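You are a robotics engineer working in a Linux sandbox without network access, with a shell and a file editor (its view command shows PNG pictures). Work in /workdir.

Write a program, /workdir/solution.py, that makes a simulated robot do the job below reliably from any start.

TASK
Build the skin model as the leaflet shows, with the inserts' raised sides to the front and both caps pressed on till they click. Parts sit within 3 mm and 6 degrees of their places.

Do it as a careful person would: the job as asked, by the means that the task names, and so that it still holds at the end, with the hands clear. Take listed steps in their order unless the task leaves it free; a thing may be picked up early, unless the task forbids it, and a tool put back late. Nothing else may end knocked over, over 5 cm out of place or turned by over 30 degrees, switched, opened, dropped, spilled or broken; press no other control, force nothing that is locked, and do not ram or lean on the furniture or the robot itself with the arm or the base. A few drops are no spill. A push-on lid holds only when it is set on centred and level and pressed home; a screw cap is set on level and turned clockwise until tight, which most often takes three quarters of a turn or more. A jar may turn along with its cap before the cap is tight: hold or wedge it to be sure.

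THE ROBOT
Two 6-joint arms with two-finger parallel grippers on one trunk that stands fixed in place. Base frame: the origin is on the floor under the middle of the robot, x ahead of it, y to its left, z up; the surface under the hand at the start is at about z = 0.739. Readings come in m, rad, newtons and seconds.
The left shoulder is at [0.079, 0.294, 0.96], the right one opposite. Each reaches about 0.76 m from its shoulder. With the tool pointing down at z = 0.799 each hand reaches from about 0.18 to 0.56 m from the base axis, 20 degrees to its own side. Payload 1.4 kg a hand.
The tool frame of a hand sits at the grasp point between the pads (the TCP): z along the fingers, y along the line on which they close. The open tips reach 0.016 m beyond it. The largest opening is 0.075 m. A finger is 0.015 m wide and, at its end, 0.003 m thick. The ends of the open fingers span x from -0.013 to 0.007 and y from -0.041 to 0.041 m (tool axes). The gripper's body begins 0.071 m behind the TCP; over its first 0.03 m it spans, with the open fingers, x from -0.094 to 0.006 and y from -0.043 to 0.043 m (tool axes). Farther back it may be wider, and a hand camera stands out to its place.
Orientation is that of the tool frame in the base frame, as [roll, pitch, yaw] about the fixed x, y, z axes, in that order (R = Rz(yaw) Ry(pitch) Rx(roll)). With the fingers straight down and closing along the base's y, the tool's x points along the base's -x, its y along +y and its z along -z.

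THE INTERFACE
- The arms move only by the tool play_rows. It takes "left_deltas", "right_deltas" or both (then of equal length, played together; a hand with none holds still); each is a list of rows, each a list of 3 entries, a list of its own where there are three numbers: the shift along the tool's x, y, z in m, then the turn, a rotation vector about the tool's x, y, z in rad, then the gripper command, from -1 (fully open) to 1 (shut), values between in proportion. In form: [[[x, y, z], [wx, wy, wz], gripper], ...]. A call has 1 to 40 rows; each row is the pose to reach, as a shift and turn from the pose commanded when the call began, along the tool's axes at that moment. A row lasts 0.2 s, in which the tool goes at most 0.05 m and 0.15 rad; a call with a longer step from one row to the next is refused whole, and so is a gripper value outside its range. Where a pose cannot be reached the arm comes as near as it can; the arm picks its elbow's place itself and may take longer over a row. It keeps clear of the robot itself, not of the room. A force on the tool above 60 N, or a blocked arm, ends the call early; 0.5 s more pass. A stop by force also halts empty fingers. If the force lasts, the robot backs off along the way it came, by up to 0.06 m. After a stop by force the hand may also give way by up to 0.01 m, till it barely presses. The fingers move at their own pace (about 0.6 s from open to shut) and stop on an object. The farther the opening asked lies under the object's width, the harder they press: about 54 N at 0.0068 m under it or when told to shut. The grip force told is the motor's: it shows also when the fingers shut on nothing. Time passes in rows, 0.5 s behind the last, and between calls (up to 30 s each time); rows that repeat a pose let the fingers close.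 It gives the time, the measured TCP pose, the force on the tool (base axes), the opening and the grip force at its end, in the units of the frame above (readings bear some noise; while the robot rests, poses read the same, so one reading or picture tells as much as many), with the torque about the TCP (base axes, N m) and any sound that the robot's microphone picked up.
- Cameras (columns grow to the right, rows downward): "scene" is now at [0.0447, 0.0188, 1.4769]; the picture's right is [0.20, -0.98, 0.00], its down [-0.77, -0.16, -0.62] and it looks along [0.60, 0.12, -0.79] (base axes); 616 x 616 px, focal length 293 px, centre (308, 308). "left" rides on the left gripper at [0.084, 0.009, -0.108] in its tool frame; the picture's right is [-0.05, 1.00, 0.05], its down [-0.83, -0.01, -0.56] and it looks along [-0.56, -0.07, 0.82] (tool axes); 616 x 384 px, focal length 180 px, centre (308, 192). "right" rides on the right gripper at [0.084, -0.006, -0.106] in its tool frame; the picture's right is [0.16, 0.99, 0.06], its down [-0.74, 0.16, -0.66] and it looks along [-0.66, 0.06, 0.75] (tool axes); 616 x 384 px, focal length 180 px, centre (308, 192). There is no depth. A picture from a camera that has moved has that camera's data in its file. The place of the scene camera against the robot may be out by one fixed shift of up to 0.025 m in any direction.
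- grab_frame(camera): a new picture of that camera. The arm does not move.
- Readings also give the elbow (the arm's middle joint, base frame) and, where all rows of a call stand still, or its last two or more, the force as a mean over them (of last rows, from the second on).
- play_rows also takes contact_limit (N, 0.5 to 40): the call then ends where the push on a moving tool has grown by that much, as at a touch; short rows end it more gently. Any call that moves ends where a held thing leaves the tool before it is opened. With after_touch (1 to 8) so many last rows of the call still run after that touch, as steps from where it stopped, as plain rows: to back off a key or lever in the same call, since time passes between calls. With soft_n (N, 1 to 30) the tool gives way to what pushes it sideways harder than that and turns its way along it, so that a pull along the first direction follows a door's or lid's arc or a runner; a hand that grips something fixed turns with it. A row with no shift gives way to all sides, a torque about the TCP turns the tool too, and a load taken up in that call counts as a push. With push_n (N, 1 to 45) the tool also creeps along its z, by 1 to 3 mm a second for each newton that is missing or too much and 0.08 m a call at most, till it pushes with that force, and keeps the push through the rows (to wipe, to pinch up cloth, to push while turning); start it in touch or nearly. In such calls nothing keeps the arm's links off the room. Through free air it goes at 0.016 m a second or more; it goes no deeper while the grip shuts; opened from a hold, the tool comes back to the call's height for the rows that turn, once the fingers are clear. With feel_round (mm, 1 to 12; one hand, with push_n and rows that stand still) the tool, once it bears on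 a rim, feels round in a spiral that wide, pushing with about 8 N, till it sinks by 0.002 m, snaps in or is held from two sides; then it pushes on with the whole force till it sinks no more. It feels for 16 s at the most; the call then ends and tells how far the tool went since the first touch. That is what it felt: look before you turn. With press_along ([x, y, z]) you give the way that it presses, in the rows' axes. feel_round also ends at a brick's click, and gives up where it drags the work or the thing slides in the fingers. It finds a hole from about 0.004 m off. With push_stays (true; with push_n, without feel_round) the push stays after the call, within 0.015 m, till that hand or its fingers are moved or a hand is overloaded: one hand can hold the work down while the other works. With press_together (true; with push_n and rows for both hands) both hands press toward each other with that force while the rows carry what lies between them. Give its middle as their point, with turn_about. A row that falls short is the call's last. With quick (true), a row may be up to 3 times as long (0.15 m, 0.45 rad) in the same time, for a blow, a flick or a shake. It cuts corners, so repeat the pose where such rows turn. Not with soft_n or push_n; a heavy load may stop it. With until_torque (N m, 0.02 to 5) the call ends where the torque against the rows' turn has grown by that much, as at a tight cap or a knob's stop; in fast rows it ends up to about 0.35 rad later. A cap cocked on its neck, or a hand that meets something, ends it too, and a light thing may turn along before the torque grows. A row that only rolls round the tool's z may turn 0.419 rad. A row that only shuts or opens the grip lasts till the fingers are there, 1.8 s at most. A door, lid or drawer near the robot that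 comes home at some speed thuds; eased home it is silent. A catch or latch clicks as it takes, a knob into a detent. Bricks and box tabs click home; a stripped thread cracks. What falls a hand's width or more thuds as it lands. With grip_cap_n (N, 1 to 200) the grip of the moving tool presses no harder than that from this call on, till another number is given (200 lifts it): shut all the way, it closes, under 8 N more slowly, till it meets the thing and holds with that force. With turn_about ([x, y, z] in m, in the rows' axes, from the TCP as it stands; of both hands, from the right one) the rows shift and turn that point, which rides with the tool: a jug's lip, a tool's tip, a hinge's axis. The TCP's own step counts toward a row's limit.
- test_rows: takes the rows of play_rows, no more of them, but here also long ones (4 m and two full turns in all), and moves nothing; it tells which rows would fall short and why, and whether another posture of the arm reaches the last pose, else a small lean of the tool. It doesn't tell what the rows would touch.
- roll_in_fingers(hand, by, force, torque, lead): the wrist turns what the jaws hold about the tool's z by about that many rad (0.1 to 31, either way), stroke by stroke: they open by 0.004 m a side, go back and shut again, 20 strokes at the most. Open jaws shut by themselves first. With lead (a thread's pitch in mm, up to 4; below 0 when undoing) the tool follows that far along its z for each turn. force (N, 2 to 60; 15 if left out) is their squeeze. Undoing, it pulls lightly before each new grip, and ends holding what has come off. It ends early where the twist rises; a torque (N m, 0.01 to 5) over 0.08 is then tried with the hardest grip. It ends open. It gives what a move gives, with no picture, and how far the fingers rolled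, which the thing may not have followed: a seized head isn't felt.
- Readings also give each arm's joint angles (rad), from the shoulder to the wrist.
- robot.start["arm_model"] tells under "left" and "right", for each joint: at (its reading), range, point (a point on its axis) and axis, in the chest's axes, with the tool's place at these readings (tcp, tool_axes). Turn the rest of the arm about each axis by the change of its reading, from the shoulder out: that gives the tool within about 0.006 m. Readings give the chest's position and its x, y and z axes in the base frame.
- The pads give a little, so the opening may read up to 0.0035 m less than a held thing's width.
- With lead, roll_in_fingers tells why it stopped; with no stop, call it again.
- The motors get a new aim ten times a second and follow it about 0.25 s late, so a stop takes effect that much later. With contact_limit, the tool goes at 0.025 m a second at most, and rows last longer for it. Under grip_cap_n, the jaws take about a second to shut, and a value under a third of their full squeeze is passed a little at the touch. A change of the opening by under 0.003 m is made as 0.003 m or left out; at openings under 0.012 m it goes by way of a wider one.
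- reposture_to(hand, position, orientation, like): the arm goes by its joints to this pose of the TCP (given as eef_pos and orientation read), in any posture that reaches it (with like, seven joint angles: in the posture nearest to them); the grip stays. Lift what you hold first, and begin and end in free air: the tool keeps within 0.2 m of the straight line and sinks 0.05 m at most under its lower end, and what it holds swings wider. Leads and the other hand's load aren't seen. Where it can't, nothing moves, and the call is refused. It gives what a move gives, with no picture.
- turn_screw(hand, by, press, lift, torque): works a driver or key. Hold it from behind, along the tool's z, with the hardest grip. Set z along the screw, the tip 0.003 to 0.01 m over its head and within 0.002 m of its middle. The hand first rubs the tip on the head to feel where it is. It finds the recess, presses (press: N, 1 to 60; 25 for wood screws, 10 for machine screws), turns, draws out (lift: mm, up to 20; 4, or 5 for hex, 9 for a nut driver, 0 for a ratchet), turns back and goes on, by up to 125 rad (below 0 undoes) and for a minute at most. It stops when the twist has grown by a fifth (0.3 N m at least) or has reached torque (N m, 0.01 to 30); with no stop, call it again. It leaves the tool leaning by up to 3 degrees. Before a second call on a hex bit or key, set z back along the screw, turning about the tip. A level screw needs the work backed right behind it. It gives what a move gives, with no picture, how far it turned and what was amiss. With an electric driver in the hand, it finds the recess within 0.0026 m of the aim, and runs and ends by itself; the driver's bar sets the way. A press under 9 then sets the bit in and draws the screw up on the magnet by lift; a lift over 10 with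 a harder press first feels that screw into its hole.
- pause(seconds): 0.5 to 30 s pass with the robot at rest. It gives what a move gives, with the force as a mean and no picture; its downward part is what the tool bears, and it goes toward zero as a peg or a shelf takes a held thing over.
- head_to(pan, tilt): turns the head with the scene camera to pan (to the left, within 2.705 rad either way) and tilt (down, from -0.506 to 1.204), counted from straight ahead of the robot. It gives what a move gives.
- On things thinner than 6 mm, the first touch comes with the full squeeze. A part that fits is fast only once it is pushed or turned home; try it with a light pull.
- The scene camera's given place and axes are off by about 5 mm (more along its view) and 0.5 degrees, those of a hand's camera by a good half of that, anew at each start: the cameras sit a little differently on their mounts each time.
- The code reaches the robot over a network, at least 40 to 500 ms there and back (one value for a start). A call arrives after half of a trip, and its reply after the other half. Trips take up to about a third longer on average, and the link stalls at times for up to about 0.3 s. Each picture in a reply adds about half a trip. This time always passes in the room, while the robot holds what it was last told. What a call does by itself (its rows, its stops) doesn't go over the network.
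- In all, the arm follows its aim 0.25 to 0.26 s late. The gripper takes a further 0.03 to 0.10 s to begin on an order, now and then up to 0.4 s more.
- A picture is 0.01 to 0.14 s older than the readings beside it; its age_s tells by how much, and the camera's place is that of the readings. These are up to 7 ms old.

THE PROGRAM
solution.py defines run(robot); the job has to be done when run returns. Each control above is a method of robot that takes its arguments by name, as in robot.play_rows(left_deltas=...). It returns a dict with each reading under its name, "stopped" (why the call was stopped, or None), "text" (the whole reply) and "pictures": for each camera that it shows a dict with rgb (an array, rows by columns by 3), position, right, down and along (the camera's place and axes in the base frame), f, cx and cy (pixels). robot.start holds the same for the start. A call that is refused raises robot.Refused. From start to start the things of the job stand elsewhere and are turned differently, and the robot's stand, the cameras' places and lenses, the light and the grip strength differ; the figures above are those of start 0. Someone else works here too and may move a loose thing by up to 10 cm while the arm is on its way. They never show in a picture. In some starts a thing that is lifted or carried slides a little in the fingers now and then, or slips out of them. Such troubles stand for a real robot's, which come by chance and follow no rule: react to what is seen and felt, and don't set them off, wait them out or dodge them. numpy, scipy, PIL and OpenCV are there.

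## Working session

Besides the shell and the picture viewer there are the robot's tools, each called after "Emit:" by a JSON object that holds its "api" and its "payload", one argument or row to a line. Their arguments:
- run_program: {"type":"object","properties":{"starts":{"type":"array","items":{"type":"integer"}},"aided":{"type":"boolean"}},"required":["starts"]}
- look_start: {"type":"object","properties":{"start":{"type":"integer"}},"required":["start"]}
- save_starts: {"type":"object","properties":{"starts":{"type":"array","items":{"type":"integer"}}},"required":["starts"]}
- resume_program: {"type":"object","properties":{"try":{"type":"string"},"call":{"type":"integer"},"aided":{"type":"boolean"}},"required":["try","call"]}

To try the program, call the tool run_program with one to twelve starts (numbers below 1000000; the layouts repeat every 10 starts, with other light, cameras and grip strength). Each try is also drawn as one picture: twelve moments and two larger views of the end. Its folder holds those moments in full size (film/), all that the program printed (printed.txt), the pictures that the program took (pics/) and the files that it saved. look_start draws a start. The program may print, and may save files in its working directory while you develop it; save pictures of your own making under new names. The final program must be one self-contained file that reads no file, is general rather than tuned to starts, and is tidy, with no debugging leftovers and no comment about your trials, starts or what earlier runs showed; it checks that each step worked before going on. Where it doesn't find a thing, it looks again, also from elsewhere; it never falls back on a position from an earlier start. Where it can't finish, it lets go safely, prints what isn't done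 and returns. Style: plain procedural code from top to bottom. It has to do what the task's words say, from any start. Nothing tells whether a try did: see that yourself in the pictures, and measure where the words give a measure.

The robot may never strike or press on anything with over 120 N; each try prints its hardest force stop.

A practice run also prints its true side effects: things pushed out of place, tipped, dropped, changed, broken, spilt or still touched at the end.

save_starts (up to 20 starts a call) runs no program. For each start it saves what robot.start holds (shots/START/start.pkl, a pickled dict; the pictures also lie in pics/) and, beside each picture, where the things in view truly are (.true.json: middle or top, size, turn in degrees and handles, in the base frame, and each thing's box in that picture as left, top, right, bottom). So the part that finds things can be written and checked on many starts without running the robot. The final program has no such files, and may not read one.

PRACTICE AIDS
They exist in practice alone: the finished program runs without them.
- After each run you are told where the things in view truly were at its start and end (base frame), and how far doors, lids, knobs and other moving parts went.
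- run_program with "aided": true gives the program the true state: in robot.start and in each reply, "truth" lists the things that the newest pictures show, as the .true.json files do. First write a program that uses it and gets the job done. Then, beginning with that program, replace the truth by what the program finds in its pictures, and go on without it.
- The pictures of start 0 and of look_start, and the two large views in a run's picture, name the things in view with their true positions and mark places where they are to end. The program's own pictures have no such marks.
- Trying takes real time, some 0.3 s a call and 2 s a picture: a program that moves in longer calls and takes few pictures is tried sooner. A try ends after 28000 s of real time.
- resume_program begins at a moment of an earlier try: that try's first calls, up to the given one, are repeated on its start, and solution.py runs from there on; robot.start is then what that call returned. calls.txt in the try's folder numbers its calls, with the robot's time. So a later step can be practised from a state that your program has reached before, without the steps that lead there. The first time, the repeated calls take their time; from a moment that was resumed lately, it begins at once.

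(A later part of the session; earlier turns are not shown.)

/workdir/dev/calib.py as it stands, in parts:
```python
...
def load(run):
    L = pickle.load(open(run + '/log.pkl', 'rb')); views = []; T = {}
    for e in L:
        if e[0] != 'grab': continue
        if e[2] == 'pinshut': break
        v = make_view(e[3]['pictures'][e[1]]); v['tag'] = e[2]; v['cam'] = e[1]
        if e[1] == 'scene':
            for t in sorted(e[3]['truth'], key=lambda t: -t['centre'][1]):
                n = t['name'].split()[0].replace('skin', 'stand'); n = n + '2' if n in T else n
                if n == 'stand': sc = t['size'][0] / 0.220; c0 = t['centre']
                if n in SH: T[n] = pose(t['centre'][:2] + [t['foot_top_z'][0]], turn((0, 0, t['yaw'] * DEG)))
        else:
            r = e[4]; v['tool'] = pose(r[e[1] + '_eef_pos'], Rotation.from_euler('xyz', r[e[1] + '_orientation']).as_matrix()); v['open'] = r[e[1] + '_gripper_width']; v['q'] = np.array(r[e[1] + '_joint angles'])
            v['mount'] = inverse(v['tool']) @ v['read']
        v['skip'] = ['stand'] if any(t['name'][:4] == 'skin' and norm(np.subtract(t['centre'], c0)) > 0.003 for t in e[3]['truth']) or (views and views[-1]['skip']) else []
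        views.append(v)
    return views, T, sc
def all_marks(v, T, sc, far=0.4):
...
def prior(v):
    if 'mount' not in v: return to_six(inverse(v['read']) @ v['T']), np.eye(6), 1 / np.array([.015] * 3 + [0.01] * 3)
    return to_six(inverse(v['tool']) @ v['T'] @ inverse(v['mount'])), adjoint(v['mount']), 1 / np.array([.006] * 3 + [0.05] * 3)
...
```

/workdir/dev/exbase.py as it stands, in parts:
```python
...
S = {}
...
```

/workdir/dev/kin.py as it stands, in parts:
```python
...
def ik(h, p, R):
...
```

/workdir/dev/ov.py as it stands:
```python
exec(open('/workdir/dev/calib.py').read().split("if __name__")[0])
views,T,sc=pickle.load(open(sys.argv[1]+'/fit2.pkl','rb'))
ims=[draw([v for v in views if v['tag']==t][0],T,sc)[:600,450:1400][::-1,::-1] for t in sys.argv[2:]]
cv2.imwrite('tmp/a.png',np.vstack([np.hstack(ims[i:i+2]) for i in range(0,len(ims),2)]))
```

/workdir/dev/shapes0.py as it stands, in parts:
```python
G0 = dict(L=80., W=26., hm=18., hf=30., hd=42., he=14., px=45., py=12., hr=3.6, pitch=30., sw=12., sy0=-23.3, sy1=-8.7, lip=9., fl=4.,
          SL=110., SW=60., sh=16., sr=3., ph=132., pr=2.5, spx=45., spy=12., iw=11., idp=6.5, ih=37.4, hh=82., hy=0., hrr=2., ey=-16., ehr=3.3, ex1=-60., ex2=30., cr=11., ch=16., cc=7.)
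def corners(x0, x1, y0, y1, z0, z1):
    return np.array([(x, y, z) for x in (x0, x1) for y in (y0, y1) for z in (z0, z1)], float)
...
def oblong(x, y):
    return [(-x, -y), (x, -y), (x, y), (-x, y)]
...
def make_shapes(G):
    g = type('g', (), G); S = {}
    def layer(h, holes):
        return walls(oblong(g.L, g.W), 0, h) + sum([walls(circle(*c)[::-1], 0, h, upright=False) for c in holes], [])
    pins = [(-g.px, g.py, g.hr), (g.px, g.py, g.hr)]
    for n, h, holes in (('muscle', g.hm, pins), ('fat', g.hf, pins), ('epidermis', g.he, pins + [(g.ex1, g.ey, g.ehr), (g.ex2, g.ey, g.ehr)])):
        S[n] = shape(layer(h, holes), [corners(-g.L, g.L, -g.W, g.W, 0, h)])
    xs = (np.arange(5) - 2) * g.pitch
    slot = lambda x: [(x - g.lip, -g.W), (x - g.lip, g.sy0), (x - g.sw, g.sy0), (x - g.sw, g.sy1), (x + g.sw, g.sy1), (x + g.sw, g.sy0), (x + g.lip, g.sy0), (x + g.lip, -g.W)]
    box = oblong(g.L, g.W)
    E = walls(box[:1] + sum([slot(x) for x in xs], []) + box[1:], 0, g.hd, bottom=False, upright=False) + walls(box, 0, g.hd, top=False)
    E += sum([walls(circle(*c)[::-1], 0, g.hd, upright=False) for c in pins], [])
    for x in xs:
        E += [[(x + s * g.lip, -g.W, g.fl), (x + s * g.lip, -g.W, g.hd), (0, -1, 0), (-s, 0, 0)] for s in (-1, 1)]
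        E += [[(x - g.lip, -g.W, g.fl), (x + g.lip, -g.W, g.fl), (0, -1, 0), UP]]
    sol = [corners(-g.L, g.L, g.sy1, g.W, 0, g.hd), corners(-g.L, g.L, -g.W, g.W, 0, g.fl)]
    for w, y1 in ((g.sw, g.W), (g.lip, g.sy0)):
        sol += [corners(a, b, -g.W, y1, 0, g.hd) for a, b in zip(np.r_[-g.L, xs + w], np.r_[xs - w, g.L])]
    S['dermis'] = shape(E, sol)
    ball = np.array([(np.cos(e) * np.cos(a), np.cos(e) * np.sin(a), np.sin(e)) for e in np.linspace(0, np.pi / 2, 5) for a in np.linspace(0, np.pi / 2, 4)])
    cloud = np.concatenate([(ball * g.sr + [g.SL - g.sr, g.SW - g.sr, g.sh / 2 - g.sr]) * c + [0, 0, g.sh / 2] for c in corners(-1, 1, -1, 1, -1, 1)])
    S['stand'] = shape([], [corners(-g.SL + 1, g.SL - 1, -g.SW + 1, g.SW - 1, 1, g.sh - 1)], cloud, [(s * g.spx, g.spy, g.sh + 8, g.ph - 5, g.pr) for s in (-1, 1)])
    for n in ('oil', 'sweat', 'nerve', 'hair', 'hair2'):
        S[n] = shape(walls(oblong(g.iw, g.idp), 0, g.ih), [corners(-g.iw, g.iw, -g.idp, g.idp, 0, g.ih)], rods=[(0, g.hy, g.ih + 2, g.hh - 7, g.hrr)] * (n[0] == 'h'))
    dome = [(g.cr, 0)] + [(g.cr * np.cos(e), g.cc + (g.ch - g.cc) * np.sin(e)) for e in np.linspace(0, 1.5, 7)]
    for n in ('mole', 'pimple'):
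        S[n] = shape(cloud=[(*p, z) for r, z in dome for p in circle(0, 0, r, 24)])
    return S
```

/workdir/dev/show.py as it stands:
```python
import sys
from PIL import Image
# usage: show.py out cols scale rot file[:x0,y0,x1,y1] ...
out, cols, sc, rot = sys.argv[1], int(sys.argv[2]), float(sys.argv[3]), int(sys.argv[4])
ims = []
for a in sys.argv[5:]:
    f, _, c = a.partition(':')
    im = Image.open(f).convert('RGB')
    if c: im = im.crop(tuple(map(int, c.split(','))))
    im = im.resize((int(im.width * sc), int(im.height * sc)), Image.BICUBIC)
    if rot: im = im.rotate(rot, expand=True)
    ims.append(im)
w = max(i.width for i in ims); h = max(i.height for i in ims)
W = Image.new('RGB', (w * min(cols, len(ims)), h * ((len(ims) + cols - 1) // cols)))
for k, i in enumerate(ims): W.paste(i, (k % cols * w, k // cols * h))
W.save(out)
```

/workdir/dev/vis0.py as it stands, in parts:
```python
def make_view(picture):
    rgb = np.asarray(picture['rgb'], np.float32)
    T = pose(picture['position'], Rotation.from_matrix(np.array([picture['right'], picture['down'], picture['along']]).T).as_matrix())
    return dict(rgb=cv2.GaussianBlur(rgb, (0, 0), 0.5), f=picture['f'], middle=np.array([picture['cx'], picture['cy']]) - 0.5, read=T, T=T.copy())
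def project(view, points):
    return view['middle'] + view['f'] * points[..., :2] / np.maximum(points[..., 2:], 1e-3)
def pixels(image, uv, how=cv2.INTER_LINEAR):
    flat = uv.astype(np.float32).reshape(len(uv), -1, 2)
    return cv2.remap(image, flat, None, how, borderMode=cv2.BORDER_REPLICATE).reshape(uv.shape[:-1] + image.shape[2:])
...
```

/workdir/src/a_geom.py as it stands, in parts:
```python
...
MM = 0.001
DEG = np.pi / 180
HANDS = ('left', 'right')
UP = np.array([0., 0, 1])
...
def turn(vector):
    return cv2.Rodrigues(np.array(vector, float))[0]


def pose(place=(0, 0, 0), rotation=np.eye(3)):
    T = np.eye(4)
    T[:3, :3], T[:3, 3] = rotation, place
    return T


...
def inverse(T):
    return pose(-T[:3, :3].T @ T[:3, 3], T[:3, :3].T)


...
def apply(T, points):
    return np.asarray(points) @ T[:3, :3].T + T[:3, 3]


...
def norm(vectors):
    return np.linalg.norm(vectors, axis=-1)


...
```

View /workdir/tmp/a.png

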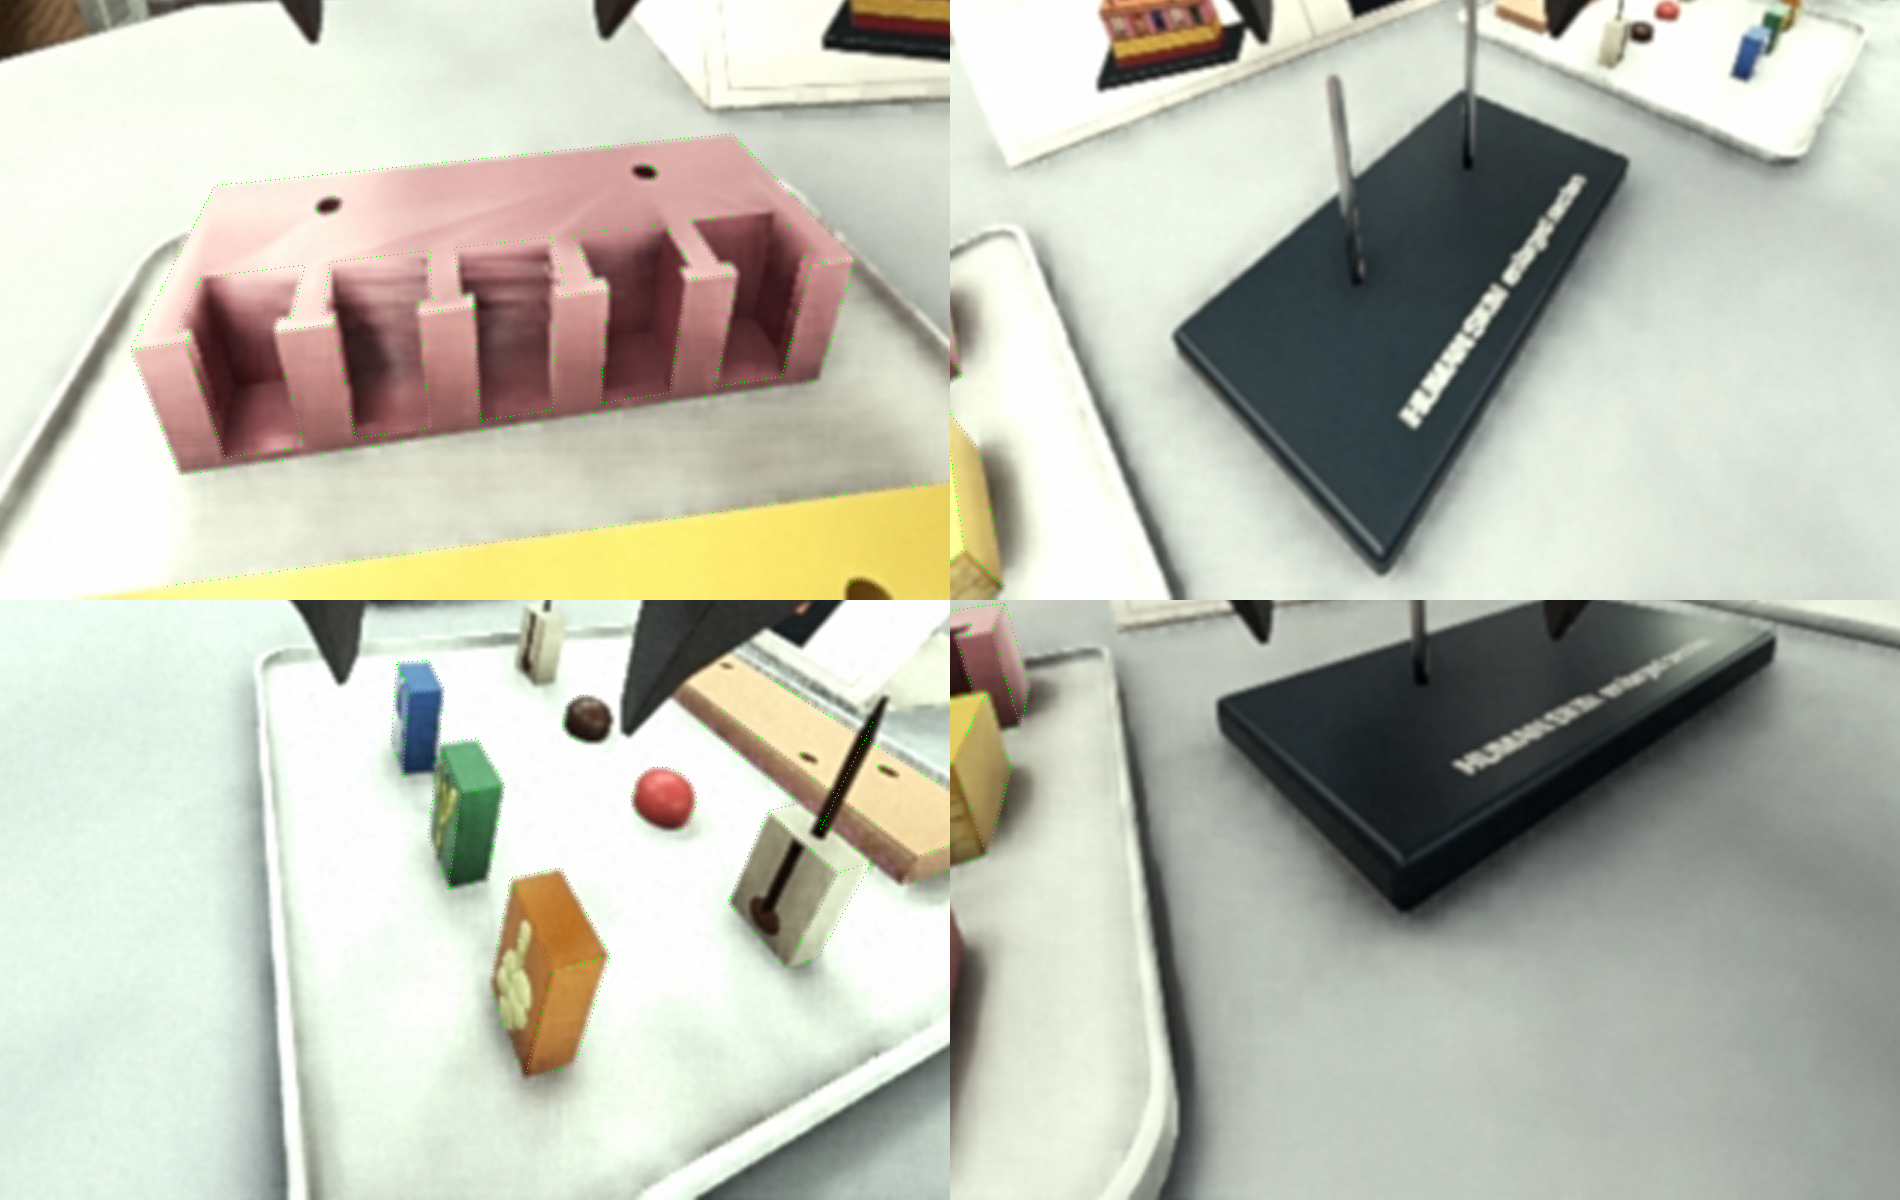

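```bash
cd /workdir; python3 -c "
import pickle
for s in (0,1,5,7):
    L=pickle.load(open(f'runs/005_start{s}/log.pkl','rb')); last=None
    for e in L:
        if e[0]=='grab':
            for t in e[3]['truth']:
                if t['name'][:4]=='skin' and t['centre']!=last: last=t['centre']; print(s,e[2],last,t['yaw'],e[4]['time_s'],e[4]['left_eef_pos'])
"; python3 dev/show.py tmp/b.png 2 3 0 tmp/a.png:110,170,370,480 tmp/a.png:620,120,880,430
```

```text
0 over [0.517, 0.113, 0.803] -83.0 4.2 [0.2496, 0.4977, 0.9988]
0 leaf [0.817, 0.031, 0.872] -95.0 29.1 [0.6388, 0.163, 0.9454]
0 stand [0.517, 0.113, 0.803] -83.0 31.2 [0.4996, 0.1123, 0.9315]
0 rstand [0.817, 0.031, 0.872] -95.0 64.8 [0.3033, 0.3485, 0.9379]
0 rhome [0.517, 0.113, 0.803] -83.0 69.0 [0.3033, 0.3484, 0.9379]
0 pinmoved [0.431, 0.081, 0.808] -44.0 81.7 [0.4016, 0.113, 0.819]
0 pinafter [0.434, 0.086, 0.803] -43.0 85.7 [0.3312, 0.1508, 0.9078]
1 over [0.557, 0.004, 0.81] -101.0 4.6 [0.2478, 0.4996, 0.9994]
1 leaf [0.829, -0.013, 0.88] -94.0 28.5 [0.6408, 0.0544, 0.9529]
1 stand [0.557, 0.004, 0.81] -101.0 30.3 [0.5406, 0.0093, 0.9427]
1 stand [0.829, -0.013, 0.88] -94.0 30.3 [0.5406, 0.0093, 0.9427]
1 standd [0.557, 0.004, 0.81] -101.0 32.7 [0.5387, 0.0564, 0.9209]
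1 standd [0.829, -0.013, 0.88] -94.0 32.7 [0.5387, 0.0564, 0.9209]
1 standend [0.557, 0.004, 0.81] -101.0 34.8 [0.5417, 0.0873, 0.9216]
1 standend [0.829, -0.013, 0.88] -94.0 34.8 [0.5417, 0.0873, 0.9216]
1 home [0.557, 0.004, 0.81] -101.0 38.4 [0.3029, 0.3498, 0.9447]
1 rstand [0.829, -0.013, 0.88] -94.0 64.0 [0.3029, 0.35, 0.9447]
1 rhome [0.557, 0.004, 0.81] -101.0 67.7 [0.3029, 0.3499, 0.9447]
1 pin [0.829, -0.013, 0.88] -94.0 73.9 [0.5777, 0.0452, 0.8258]
1 pinshut [0.557, 0.004, 0.81] -101.0 76.3 [0.5763, 0.0425, 0.8256]
1 pinshut [0.829, -0.013, 0.88] -94.0 76.3 [0.5763, 0.0425, 0.8256]
1 pinmoved [0.435, 0.018, 0.81] -36.0 82.3 [0.4001, 0.0456, 0.8238]
5 over [0.482, 0.072, 0.813] -114.0 4.8 [0.2467, 0.5027, 0.998]
5 leaf [0.812, 0.038, 0.881] -98.0 25.4 [0.64, 0.1222, 0.9535]
5 stand [0.482, 0.072, 0.813] -114.0 28.1 [0.4675, 0.0819, 0.9348]
5 standd [0.544, 0.048, 0.813] -113.0 30.8 [0.4764, 0.1305, 0.9226]
5 rstand [0.812, 0.038, 0.881] -98.0 66.6 [0.3046, 0.3492, 0.9494]
5 rhome [0.544, 0.048, 0.813] -113.0 70.8 [0.3046, 0.3491, 0.9494]
7 over [0.478, 0.12, 0.799] -117.0 5.0 [0.2483, 0.5025, 1.0026]
7 leaf [0.77, 0.06, 0.867] -94.0 32.9 [0.6369, 0.17, 0.9385]
7 stand [0.478, 0.12, 0.799] -117.0 35.6 [0.4616, 0.1288, 0.9217]
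7 rstand [0.77, 0.06, 0.867] -94.0 74.5 [0.3021, 0.3487, 0.9335]
7 rhome [0.478, 0.12, 0.799] -117.0 79.0 [0.3021, 0.3486, 0.9335]
7 pinshut [0.478, 0.121, 0.799] -117.0 87.7 [0.5095, 0.1528, 0.8078]
7 pinmoved [0.405, 0.117, 0.81] -77.0 92.7 [0.4051, 0.1526, 0.8213]
7 pinafter [0.391, 0.125, 0.799] -70.0 97.3 [0.3307, 0.1522, 0.9049]
```

View /workdir/tmp/b.png

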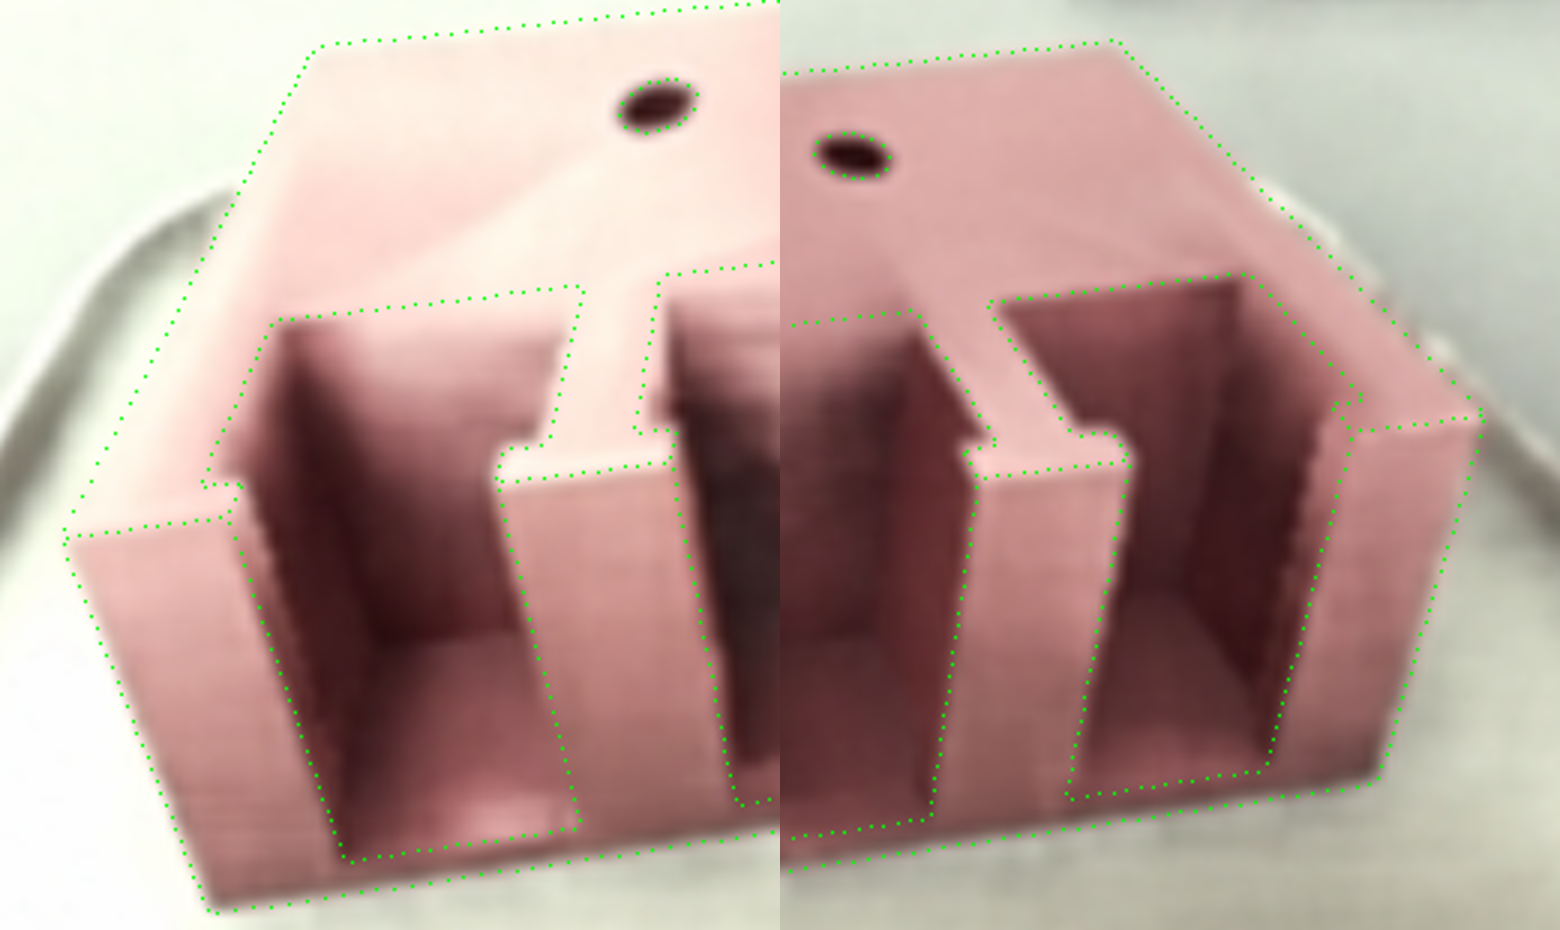

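```bash
cd /workdir; sed -i "s/t\['name'\]\[:4\] == 'skin' and/t['name'][-5:] == 'stand' and/; s/n = t\['name'\].split()\[0\].replace('skin', 'stand')/n = t['name'].replace('skin model ', '').split()[0]/" dev/calib.py
sed -i "s/sh=16., sr=3.,/sh=20., sb=3., sr=2.5,/; s|g.sh / 2 - g.sr\]) \* c + \[0, 0, g.sh / 2\]|(g.sh - g.sb) / 2 - g.sr]) * c + [0, 0, (g.sh + g.sb) / 2]|; s/g.SW - 1, 1, g.sh - 1/g.SW - 1, g.sb + 2, g.sh - 2/; s/g.SL + 1, g.SL - 1, -g.SW + 1, g.SW - 1/g.SL + 2, g.SL - 2, -g.SW + 2, g.SW - 2/" dev/shapes0.py
sed -i "/(x - g.lip, -g.W, g.fl), (x + g.lip/d" dev/shapes0.py
export OMP_NUM_THREADS=1; (python3 dev/calib.py runs/005_start0 runs/005_start1 & python3 dev/calib.py runs/005_start5 runs/005_start7; wait); python3 dev/bundle.py runs/005_start{0,1,5,7};  python3 dev/ov.py runs/005_start0 stand standd rstand pin; python3 dev/show.py tmp/b.png 2 1.3 0 tmp/a.png:150,0,850,600 tmp/a.png:1100,0,1800,600 tmp/a.png:150,600,850,1100 tmp/a.png:1150,600,1850,1100
```

```text
{'L': 80.0, 'W': 25.97, 'hm': 17.9, 'hf': 29.82, 'hd': 41.71, 'he': 13.75, 'px': 45.1, 'py': 12.07, 'hr': 3.76, 'pitch': 30.06, 'sw': 11.51, 'sy0': -22.87, 'sy1': -8.55, 'lip': 8.97, 'fl': 4.0, 'SL': 109.83, 'SW': 60.01, 'sh': 19.69, 'sb': 2.79, 'sr': 4.32, 'ph': 132.0, 'pr': 2.5, 'spx': 45.01, 'spy': 11.89, 'iw': 10.77, 'idp': 6.34, 'ih': 37.17, 'hh': 82.0, 'hy': 0.01, 'hrr': 2.0, 'ey': -16.09, 'ehr': 3.4, 'ex1': -60.06, 'ex2': 30.08, 'cr': 10.72, 'ch': 15.51, 'cc': 7.54}
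{(0, 'left'): -0.26, (0, 'right'): -0.16, (0, 'scene'): -0.14, (1, 'left'): -0.21, (1, 'right'): -0.12, (1, 'scene'): -0.16, (2, 'left'): -0.09, (2, 'right'): -0.12, (2, 'scene'): -0.22, (3, 'left'): -0.35, (3, 'right'): -0.23, (3, 'scene'): -0.06}
{'muscle': 0.17, 'fat': 0.18, 'dermis': 0.19, 'stand': 0.12, 'standrod': 0.24, 'epidermis': 0.13, 'sweat': 0.18, 'mole': 0.12, 'pimple': 0.13, 'nerve': 0.17, 'hair2': 0.2, 'hair2rod': 0.07, 'oil': 0.18, 'hair': 0.2, 'hairrod': 0.08}
```

View /workdir/tmp/b.png

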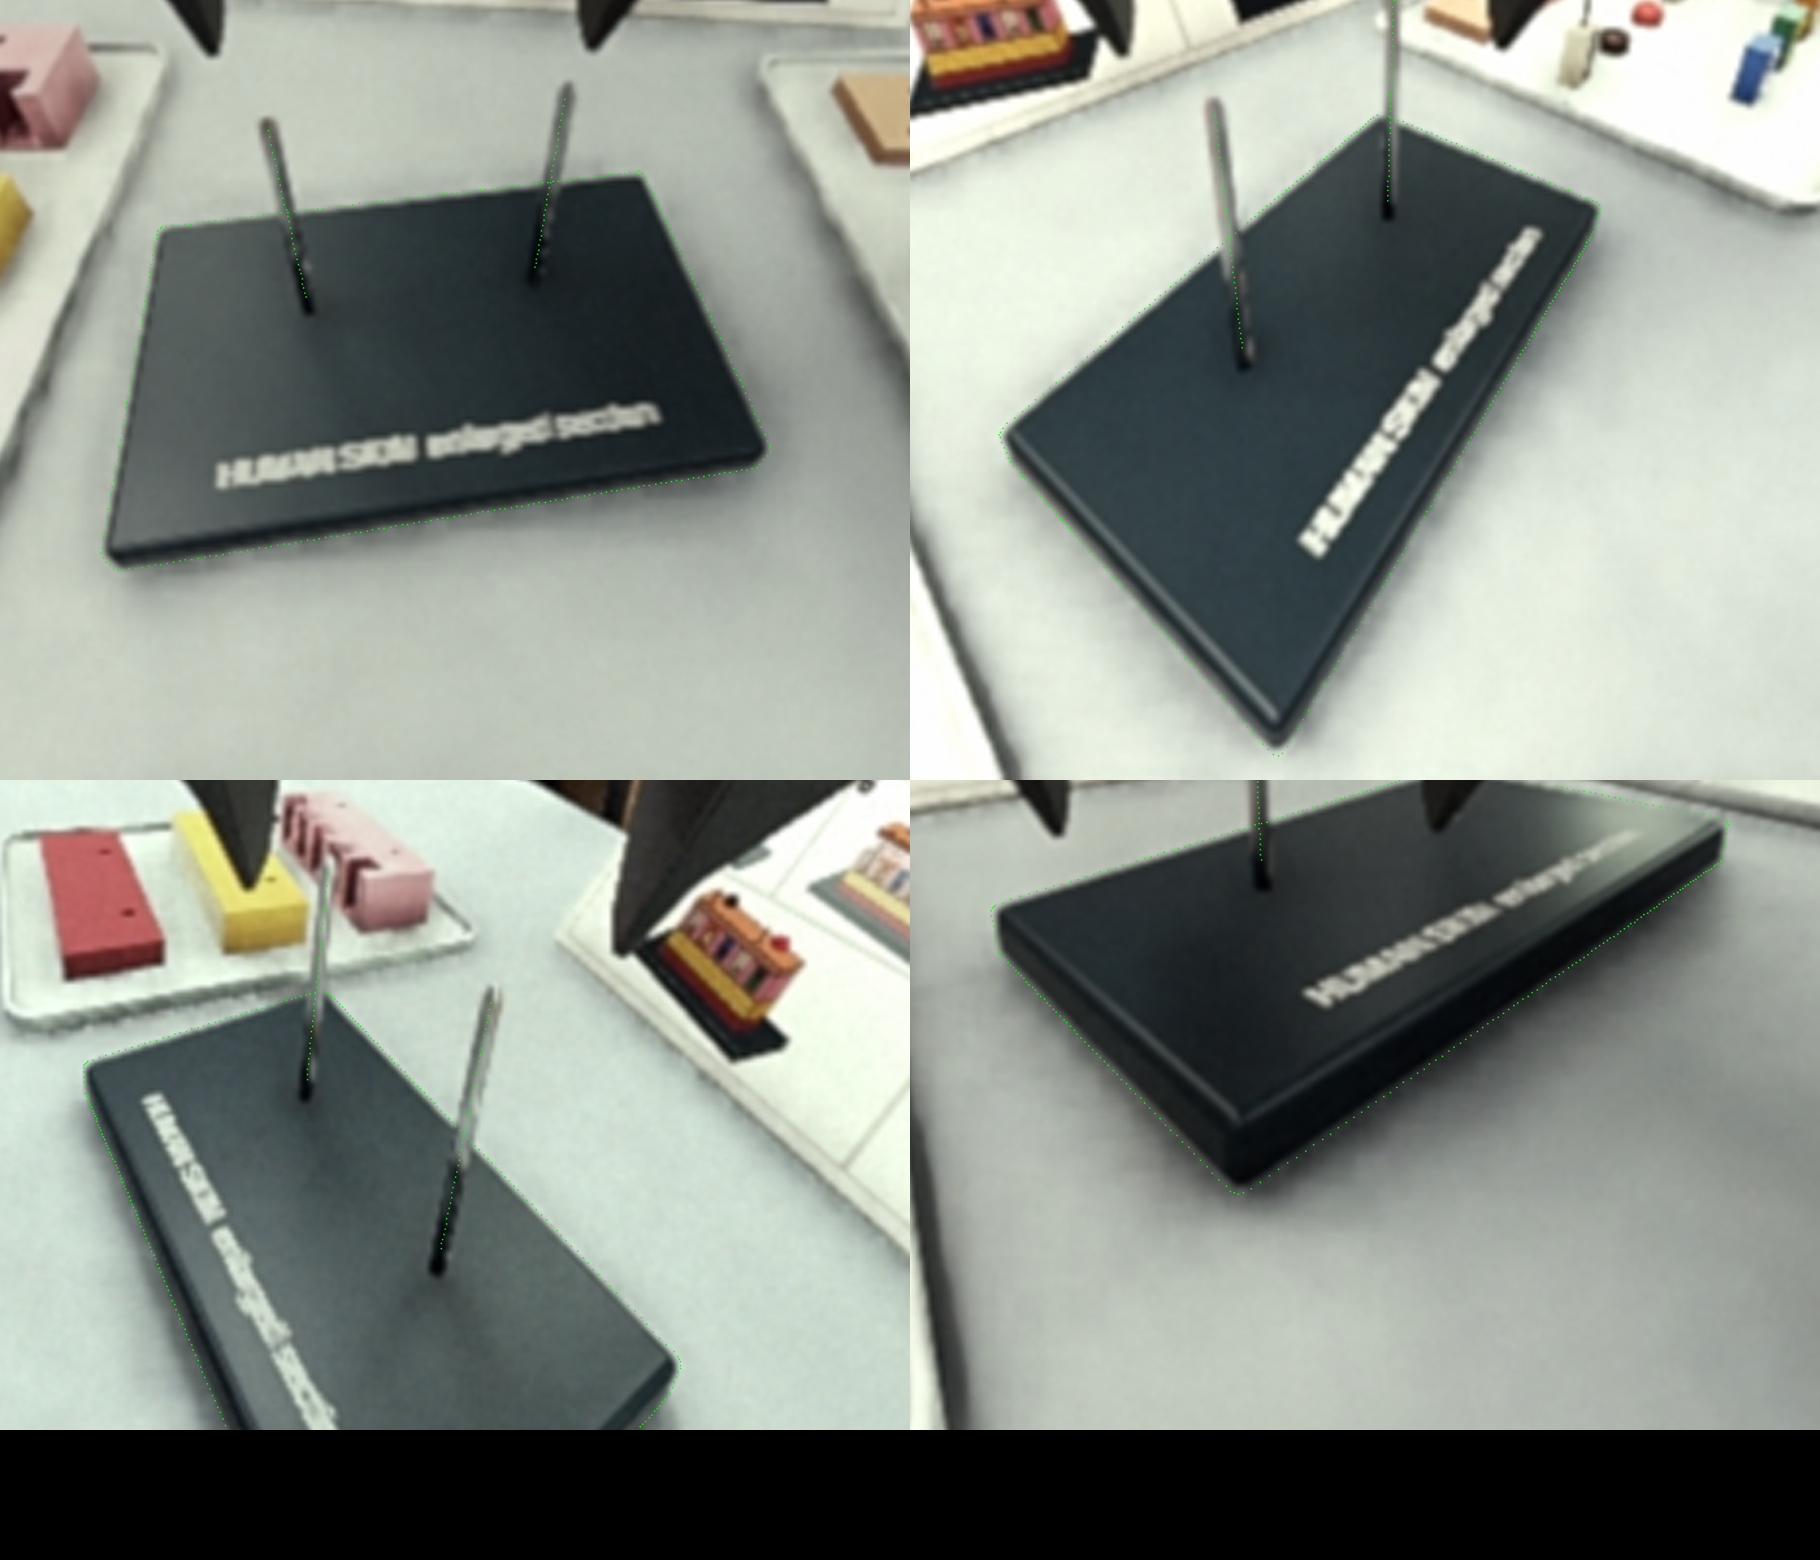

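```bash
cd /workdir; export OMP_NUM_THREADS=1; python3 - <<'EOF'
s=open('dev/shapes0.py').read()
s=s.replace("sb=3., sr=2.5,","sb=3., sr=2.5, sq=2.5,")
a=s.index("    ball = "); b=s.index("    S['stand']")
s=s[:a]+"    cloud = np.r_[corners(-g.SL, g.SL, -g.SW, g.SW, g.sb + g.sq, g.sh - g.sr), [(*p, z) for c, z in ((g.sr, g.sh), (g.sq, g.sb)) for p in oblong(g.SL - c, g.SW - c)]]\n"+s[b:]
s=s.replace("pr=2.5","pr=3.").replace("hrr=2.,","hrr=2.3,")
open('dev/shapes0.py','w').write(s)
EOF
python3 dev/bundle.py runs/005_start{0,1,5,7}
cat > dev/armerr.py <<'EOF'
exec(open('/workdir/dev/calib.py').read().split("if __name__")[0])
import kin
def chain(h, q):
    P = np.array([(0.06,0,0.96),(0.08,0,0.96),(0.08,0,1.224),(0.325,0,1.284),(0.399,0,1.284),(0.399,0,1.284)]) + [0, .3 if h=='left' else -.3, 0]
    A = np.eye(3)[[2,1,1,1,2,0]]; T=np.eye(4); out=[]
    for p,a,x in zip(P,A,q-[0,0,np.pi/2,0,0,0]):
        out.append((apply(T,p),T[:3,:3]@a)); R=turn(a*x); T=T@pose(p-R@p,R)
    return out
for run in sys.argv[1:]:
  views,T,sc=pickle.load(open(run+'/fit2.pkl','rb'))
  for h in HANDS:
    A=[];B=[];tags=[]
    for v in views:
        if v['cam']!=h or v['tag'] in('leaf',): continue
        ms=all_marks(v,T,sc)
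        if sum(len(m['X']) for m in ms.values())<150: continue
        e=prior(v)[0]; p=v['tool'][:3,3]; R=v['tool'][:3,:3]; q=kin.ik(h,p,R)[0]; c=chain(h,q)
        J=np.array([np.r_[R.T@np.cross(a,p-o),R.T@a] for o,a in c]).T
        masses=[(1.3,(c[1][0]+c[2][0])/2,1),(0.9,(c[2][0]+c[3][0])/2,2),(0.45,(c[3][0]+c[4][0])/2,3),(1.1,c[4][0]+0.05*R[:,2],5)]
        tau=np.array([sum(m*np.cross(x-o,-9.8*UP)@a for m,x,k in masses if k>=i) for i,(o,a) in enumerate(c)])
        A.append(np.c_[J*0.05,np.eye(6)*([.003]*3+[.005]*3),(J*tau)[:,1:5]*[.002,.002,.01,.01]]);B.append(e);tags.append(v['tag'])
    A=np.array(A);B=np.array(B); s=np.array([.001]*3+[.005]*3); w=np.ones(len(A))
    for n in (12,16):
      for it in range(5):
        M=(A[...,:n]/s[:,None]*w[:,None,None]).reshape(-1,n); x=np.linalg.solve(M.T@M+np.eye(n),M.T@(B/s*w[:,None]).ravel()); r=B-A[...,:n]@x; w=1/(1+(norm(r/s)/5)**2)
      print(run[-1],h,n,len(A),'joint deg',(x[:6]*.05/DEG).round(1),'mount',(x[6:9]*3).round(1),'sag',x[12:].round(1),'mad',np.median(abs(r),0)/([MM]*3+[DEG]*3))
EOF
python3 dev/armerr.py runs/005_start{0,1,5,7}; python3 dev/show.py tmp/a.png 4 8 180 runs/003_start0/pics/009_left.png:200,50,260,110 runs/003_start0/pics/009_left.png:385,0,445,60 runs/003_start0/pics/043_right.png:190,15,250,75  runs/003_start0/pics/037_right.png:295,120,365,180
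```

```text
{'L': 80.0, 'W': 25.97, 'hm': 17.86, 'hf': 29.84, 'hd': 41.72, 'he': 13.77, 'px': 45.1, 'py': 12.07, 'hr': 3.75, 'pitch': 30.06, 'sw': 11.5, 'sy0': -22.86, 'sy1': -8.55, 'lip': 8.96, 'fl': 4.0, 'SL': 108.76, 'SW': 58.98, 'sh': 19.27, 'sb': 2.77, 'sr': 0.65, 'sq': 2.05, 'ph': 132.0, 'pr': 3.0, 'spx': 45.03, 'spy': 12.28, 'iw': 10.78, 'idp': 6.34, 'ih': 37.16, 'hh': 82.0, 'hy': -0.02, 'hrr': 2.3, 'ey': -16.1, 'ehr': 3.4, 'ex1': -60.07, 'ex2': 30.08, 'cr': 10.72, 'ch': 15.53, 'cc': 7.55}
{(0, 'left'): -0.26, (0, 'right'): -0.17, (0, 'scene'): -0.13, (1, 'left'): -0.21, (1, 'right'): -0.13, (1, 'scene'): -0.15, (2, 'left'): -0.08, (2, 'right'): -0.12, (2, 'scene'): -0.21, (3, 'left'): -0.34, (3, 'right'): -0.23, (3, 'scene'): -0.06}
{'muscle': 0.17, 'fat': 0.18, 'dermis': 0.19, 'stand': 0.15, 'standrod': 0.24, 'epidermis': 0.12, 'sweat': 0.18, 'mole': 0.12, 'pimple': 0.13, 'nerve': 0.17, 'hair2': 0.2, 'hair2rod': 0.09, 'oil': 0.18, 'hair': 0.2, 'hairrod': 0.09}
0 left 12 13 joint deg [-0.5  0.7 -0.9  1.4  0.8  3.7] mount [-2.7 -0.1 -0.8] sag [] mad [0.86 0.9  0.67 0.13 0.23 0.12]
0 left 16 13 joint deg [-0.5  1.  -1.3  1.4  0.8  3.7] mount [-2.9 -0.5 -0.2] sag [-0.2  0.4  0.7  0.1] mad [0.69 0.81 0.86 0.2  0.19 0.15]
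0 right 12 9 joint deg [-0.4  0.9 -1.   1.5  1.1 -1.8] mount [-0.1  2.9 -3.1] sag [] mad [0.82 0.64 0.5  0.16 0.14 0.1 ]
0 right 16 9 joint deg [-0.4  0.9 -1.   1.5  1.1 -1.8] mount [ 0.1  2.9 -2.6] sag [ 0.  -0.2  0.5  0.1] mad [0.45 0.68 0.64 0.15 0.08 0.11]
1 left 12 12 joint deg [-0.2  0.9 -1.   1.3  0.9 -1.7] mount [-3.2  2.5  0.3] sag [] mad [0.78 0.76 0.69 0.25 0.17 0.16]
1 left 16 12 joint deg [-0.2  0.9 -1.2  1.3  0.9 -1.7] mount [-3.3  2.2  1.4] sag [-0.1  0.4  0.7  0.7] mad [0.84 0.9  0.66 0.24 0.15 0.14]
1 right 12 9 joint deg [ 0.8 -1.   1.4 -1.4 -1.3 -1.7] mount [ 1.4  0.3 -0.6] sag [] mad [0.39 0.51 0.29 0.17 0.09 0.17]
1 right 16 9 joint deg [ 0.8 -1.7  1.3 -1.5 -1.4 -1.7] mount [1.4 0.4 0.6] sag [0.4 0.4 0.4 0.1] mad [0.21 0.51 0.23 0.15 0.05 0.18]
5 left 12 9 joint deg [ 1.4 -0.5  1.  -1.5 -3.   3.2] mount [ 5.5 -0.9 -0.2] sag [] mad [1.17 1.52 0.9  0.09 0.29 0.09]
5 left 16 9 joint deg [ 1.4 -1.9  1.2 -1.7 -3.   3.2] mount [ 5.5 -1.1  2.2] sag [ 0.6  0.4  0.7 -0. ] mad [0.87 1.2  0.93 0.1  0.2  0.1 ]
5 right 12 8 joint deg [ 0.9 -0.   0.2 -0.4 -2.1  0.1] mount [ 2.8  0.9 -1.6] sag [] mad [0.77 0.59 0.13 0.13 0.07 0.15]
5 right 16 8 joint deg [ 0.9 -0.6  0.1 -0.5 -2.1  0.1] mount [ 2.9  0.9 -0.6] sag [0.3 0.4 0.4 0.1] mad [0.47 0.47 0.16 0.12 0.06 0.12]
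7 left 12 14 joint deg [-0.6  0.4 -0.3  0.5  1.   1.2] mount [-1.1  1.9  2.2] sag [] mad [0.48 0.65 0.47 0.16 0.15 0.14]
7 left 16 14 joint deg [-0.6  0.1 -0.2  0.6  1.   1.2] mount [-1.2  1.9  2.7] sag [ 0.1 -0.1  0.2  0.6] mad [0.51 0.69 0.51 0.17 0.12 0.14]
7 right 12 9 joint deg [-1.2  1.5 -1.6  2.2  2.2 -0.9] mount [ 2.5 -0.4 -3.3] sag [] mad [0.66 1.12 0.42 0.11 0.15 0.14]
7 right 16 9 joint deg [-1.2  1.7 -1.5  2.2  2.2 -0.9] mount [ 2.8 -0.5 -2.6] sag [-0.2 -0.4  0.9  0.4] mad [0.45 1.22 0.42 0.13 0.11 0.16]
```

View /workdir/tmp/a.png

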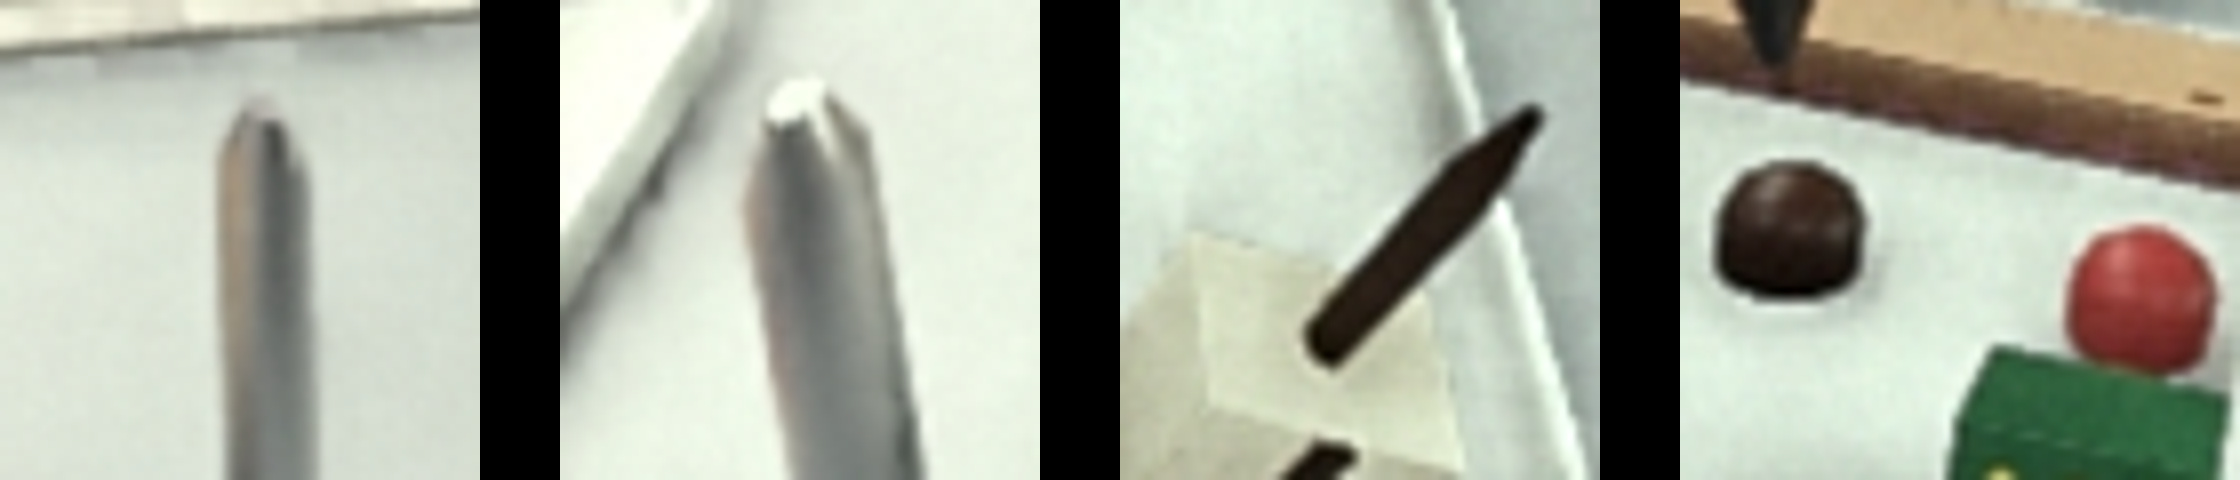

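Emit:
{"api": "save_starts", "payload": {
  "starts": [20,21,22,23,24,25,26,27,28,29,30,31,32,33,34,35,36,37,38,39]
}}

```text
shots/20: start.pkl, pics/000_scene.true.json, pics/000_right.true.json, pics/000_left.true.json
shots/21: start.pkl, pics/000_scene.true.json, pics/000_right.true.json, pics/000_left.true.json
shots/22: start.pkl, pics/000_scene.true.json, pics/000_right.true.json, pics/000_left.true.json
shots/23: start.pkl, pics/000_scene.true.json, pics/000_right.true.json, pics/000_left.true.json
shots/24: start.pkl, pics/000_scene.true.json, pics/000_right.true.json, pics/000_left.true.json
shots/25: start.pkl, pics/000_scene.true.json, pics/000_right.true.json, pics/000_left.true.json
shots/26: start.pkl, pics/000_scene.true.json, pics/000_right.true.json, pics/000_left.true.json
shots/27: start.pkl, pics/000_scene.true.json, pics/000_right.true.json, pics/000_left.true.json
shots/28: start.pkl, pics/000_scene.true.json, pics/000_right.true.json, pics/000_left.true.json
shots/29: start.pkl, pics/000_scene.true.json, pics/000_right.true.json, pics/000_left.true.json
shots/30: start.pkl, pics/000_scene.true.json, pics/000_right.true.json, pics/000_left.true.json
shots/31: start.pkl, pics/000_scene.true.json, pics/000_right.true.json, pics/000_left.true.json
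shots/32: start.pkl, pics/000_scene.true.json, pics/000_right.true.json, pics/000_left.true.json
shots/33: start.pkl, pics/000_scene.true.json, pics/000_right.true.json, pics/000_left.true.json
shots/34: start.pkl, pics/000_scene.true.json, pics/000_right.true.json, pics/000_left.true.json
shots/35: start.pkl, pics/000_scene.true.json, pics/000_right.true.json, pics/000_left.true.json
shots/36: start.pkl, pics/000_scene.true.json, pics/000_right.true.json, pics/000_left.true.json
shots/37: start.pkl, pics/000_scene.true.json, pics/000_right.true.json, pics/000_left.true.json
shots/38: start.pkl, pics/000_scene.true.json, pics/000_right.true.json, pics/000_left.true.json
shots/39: start.pkl, pics/000_scene.true.json, pics/000_right.true.json, pics/000_left.true.json
```

```bash
cd /workdir; cat > dev/tips.py <<'EOF'
exec(open('/workdir/dev/calib.py').read().split("if __name__")[0])
# average hand pictures on the tool plane x = 7 mm
acc=[]
for s in range(40):
    d=pickle.load(open(f'shots/{s}/start.pkl','rb'))
    for h in HANDS:
        v=make_view(d['pictures'][h]); tool=pose(d[h+'_eef_pos'],Rotation.from_euler('xyz',d[h+'_orientation']).as_matrix())
        y,z=np.meshgrid(np.arange(-80,80,.25),np.arange(-100,30,.25)); X=np.stack([7+0*y,y,z],-1)*MM
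        acc.append(pixels(v['rgb'],project(v,apply(inverse(v['read'])@tool,X))))
im=np.hstack([np.median(acc,0),acc[0],acc[11]]); im=(255*(im/255)**.6).astype(np.uint8)
im[::40,::4]=(255,0,0); im[::4,::40]=(255,0,0); im[400,::2]=(0,0,255)
cv2.imwrite('tmp/a.png',im[...,::-1])
EOF
python3 dev/tips.py
```

```text
(no output)
```

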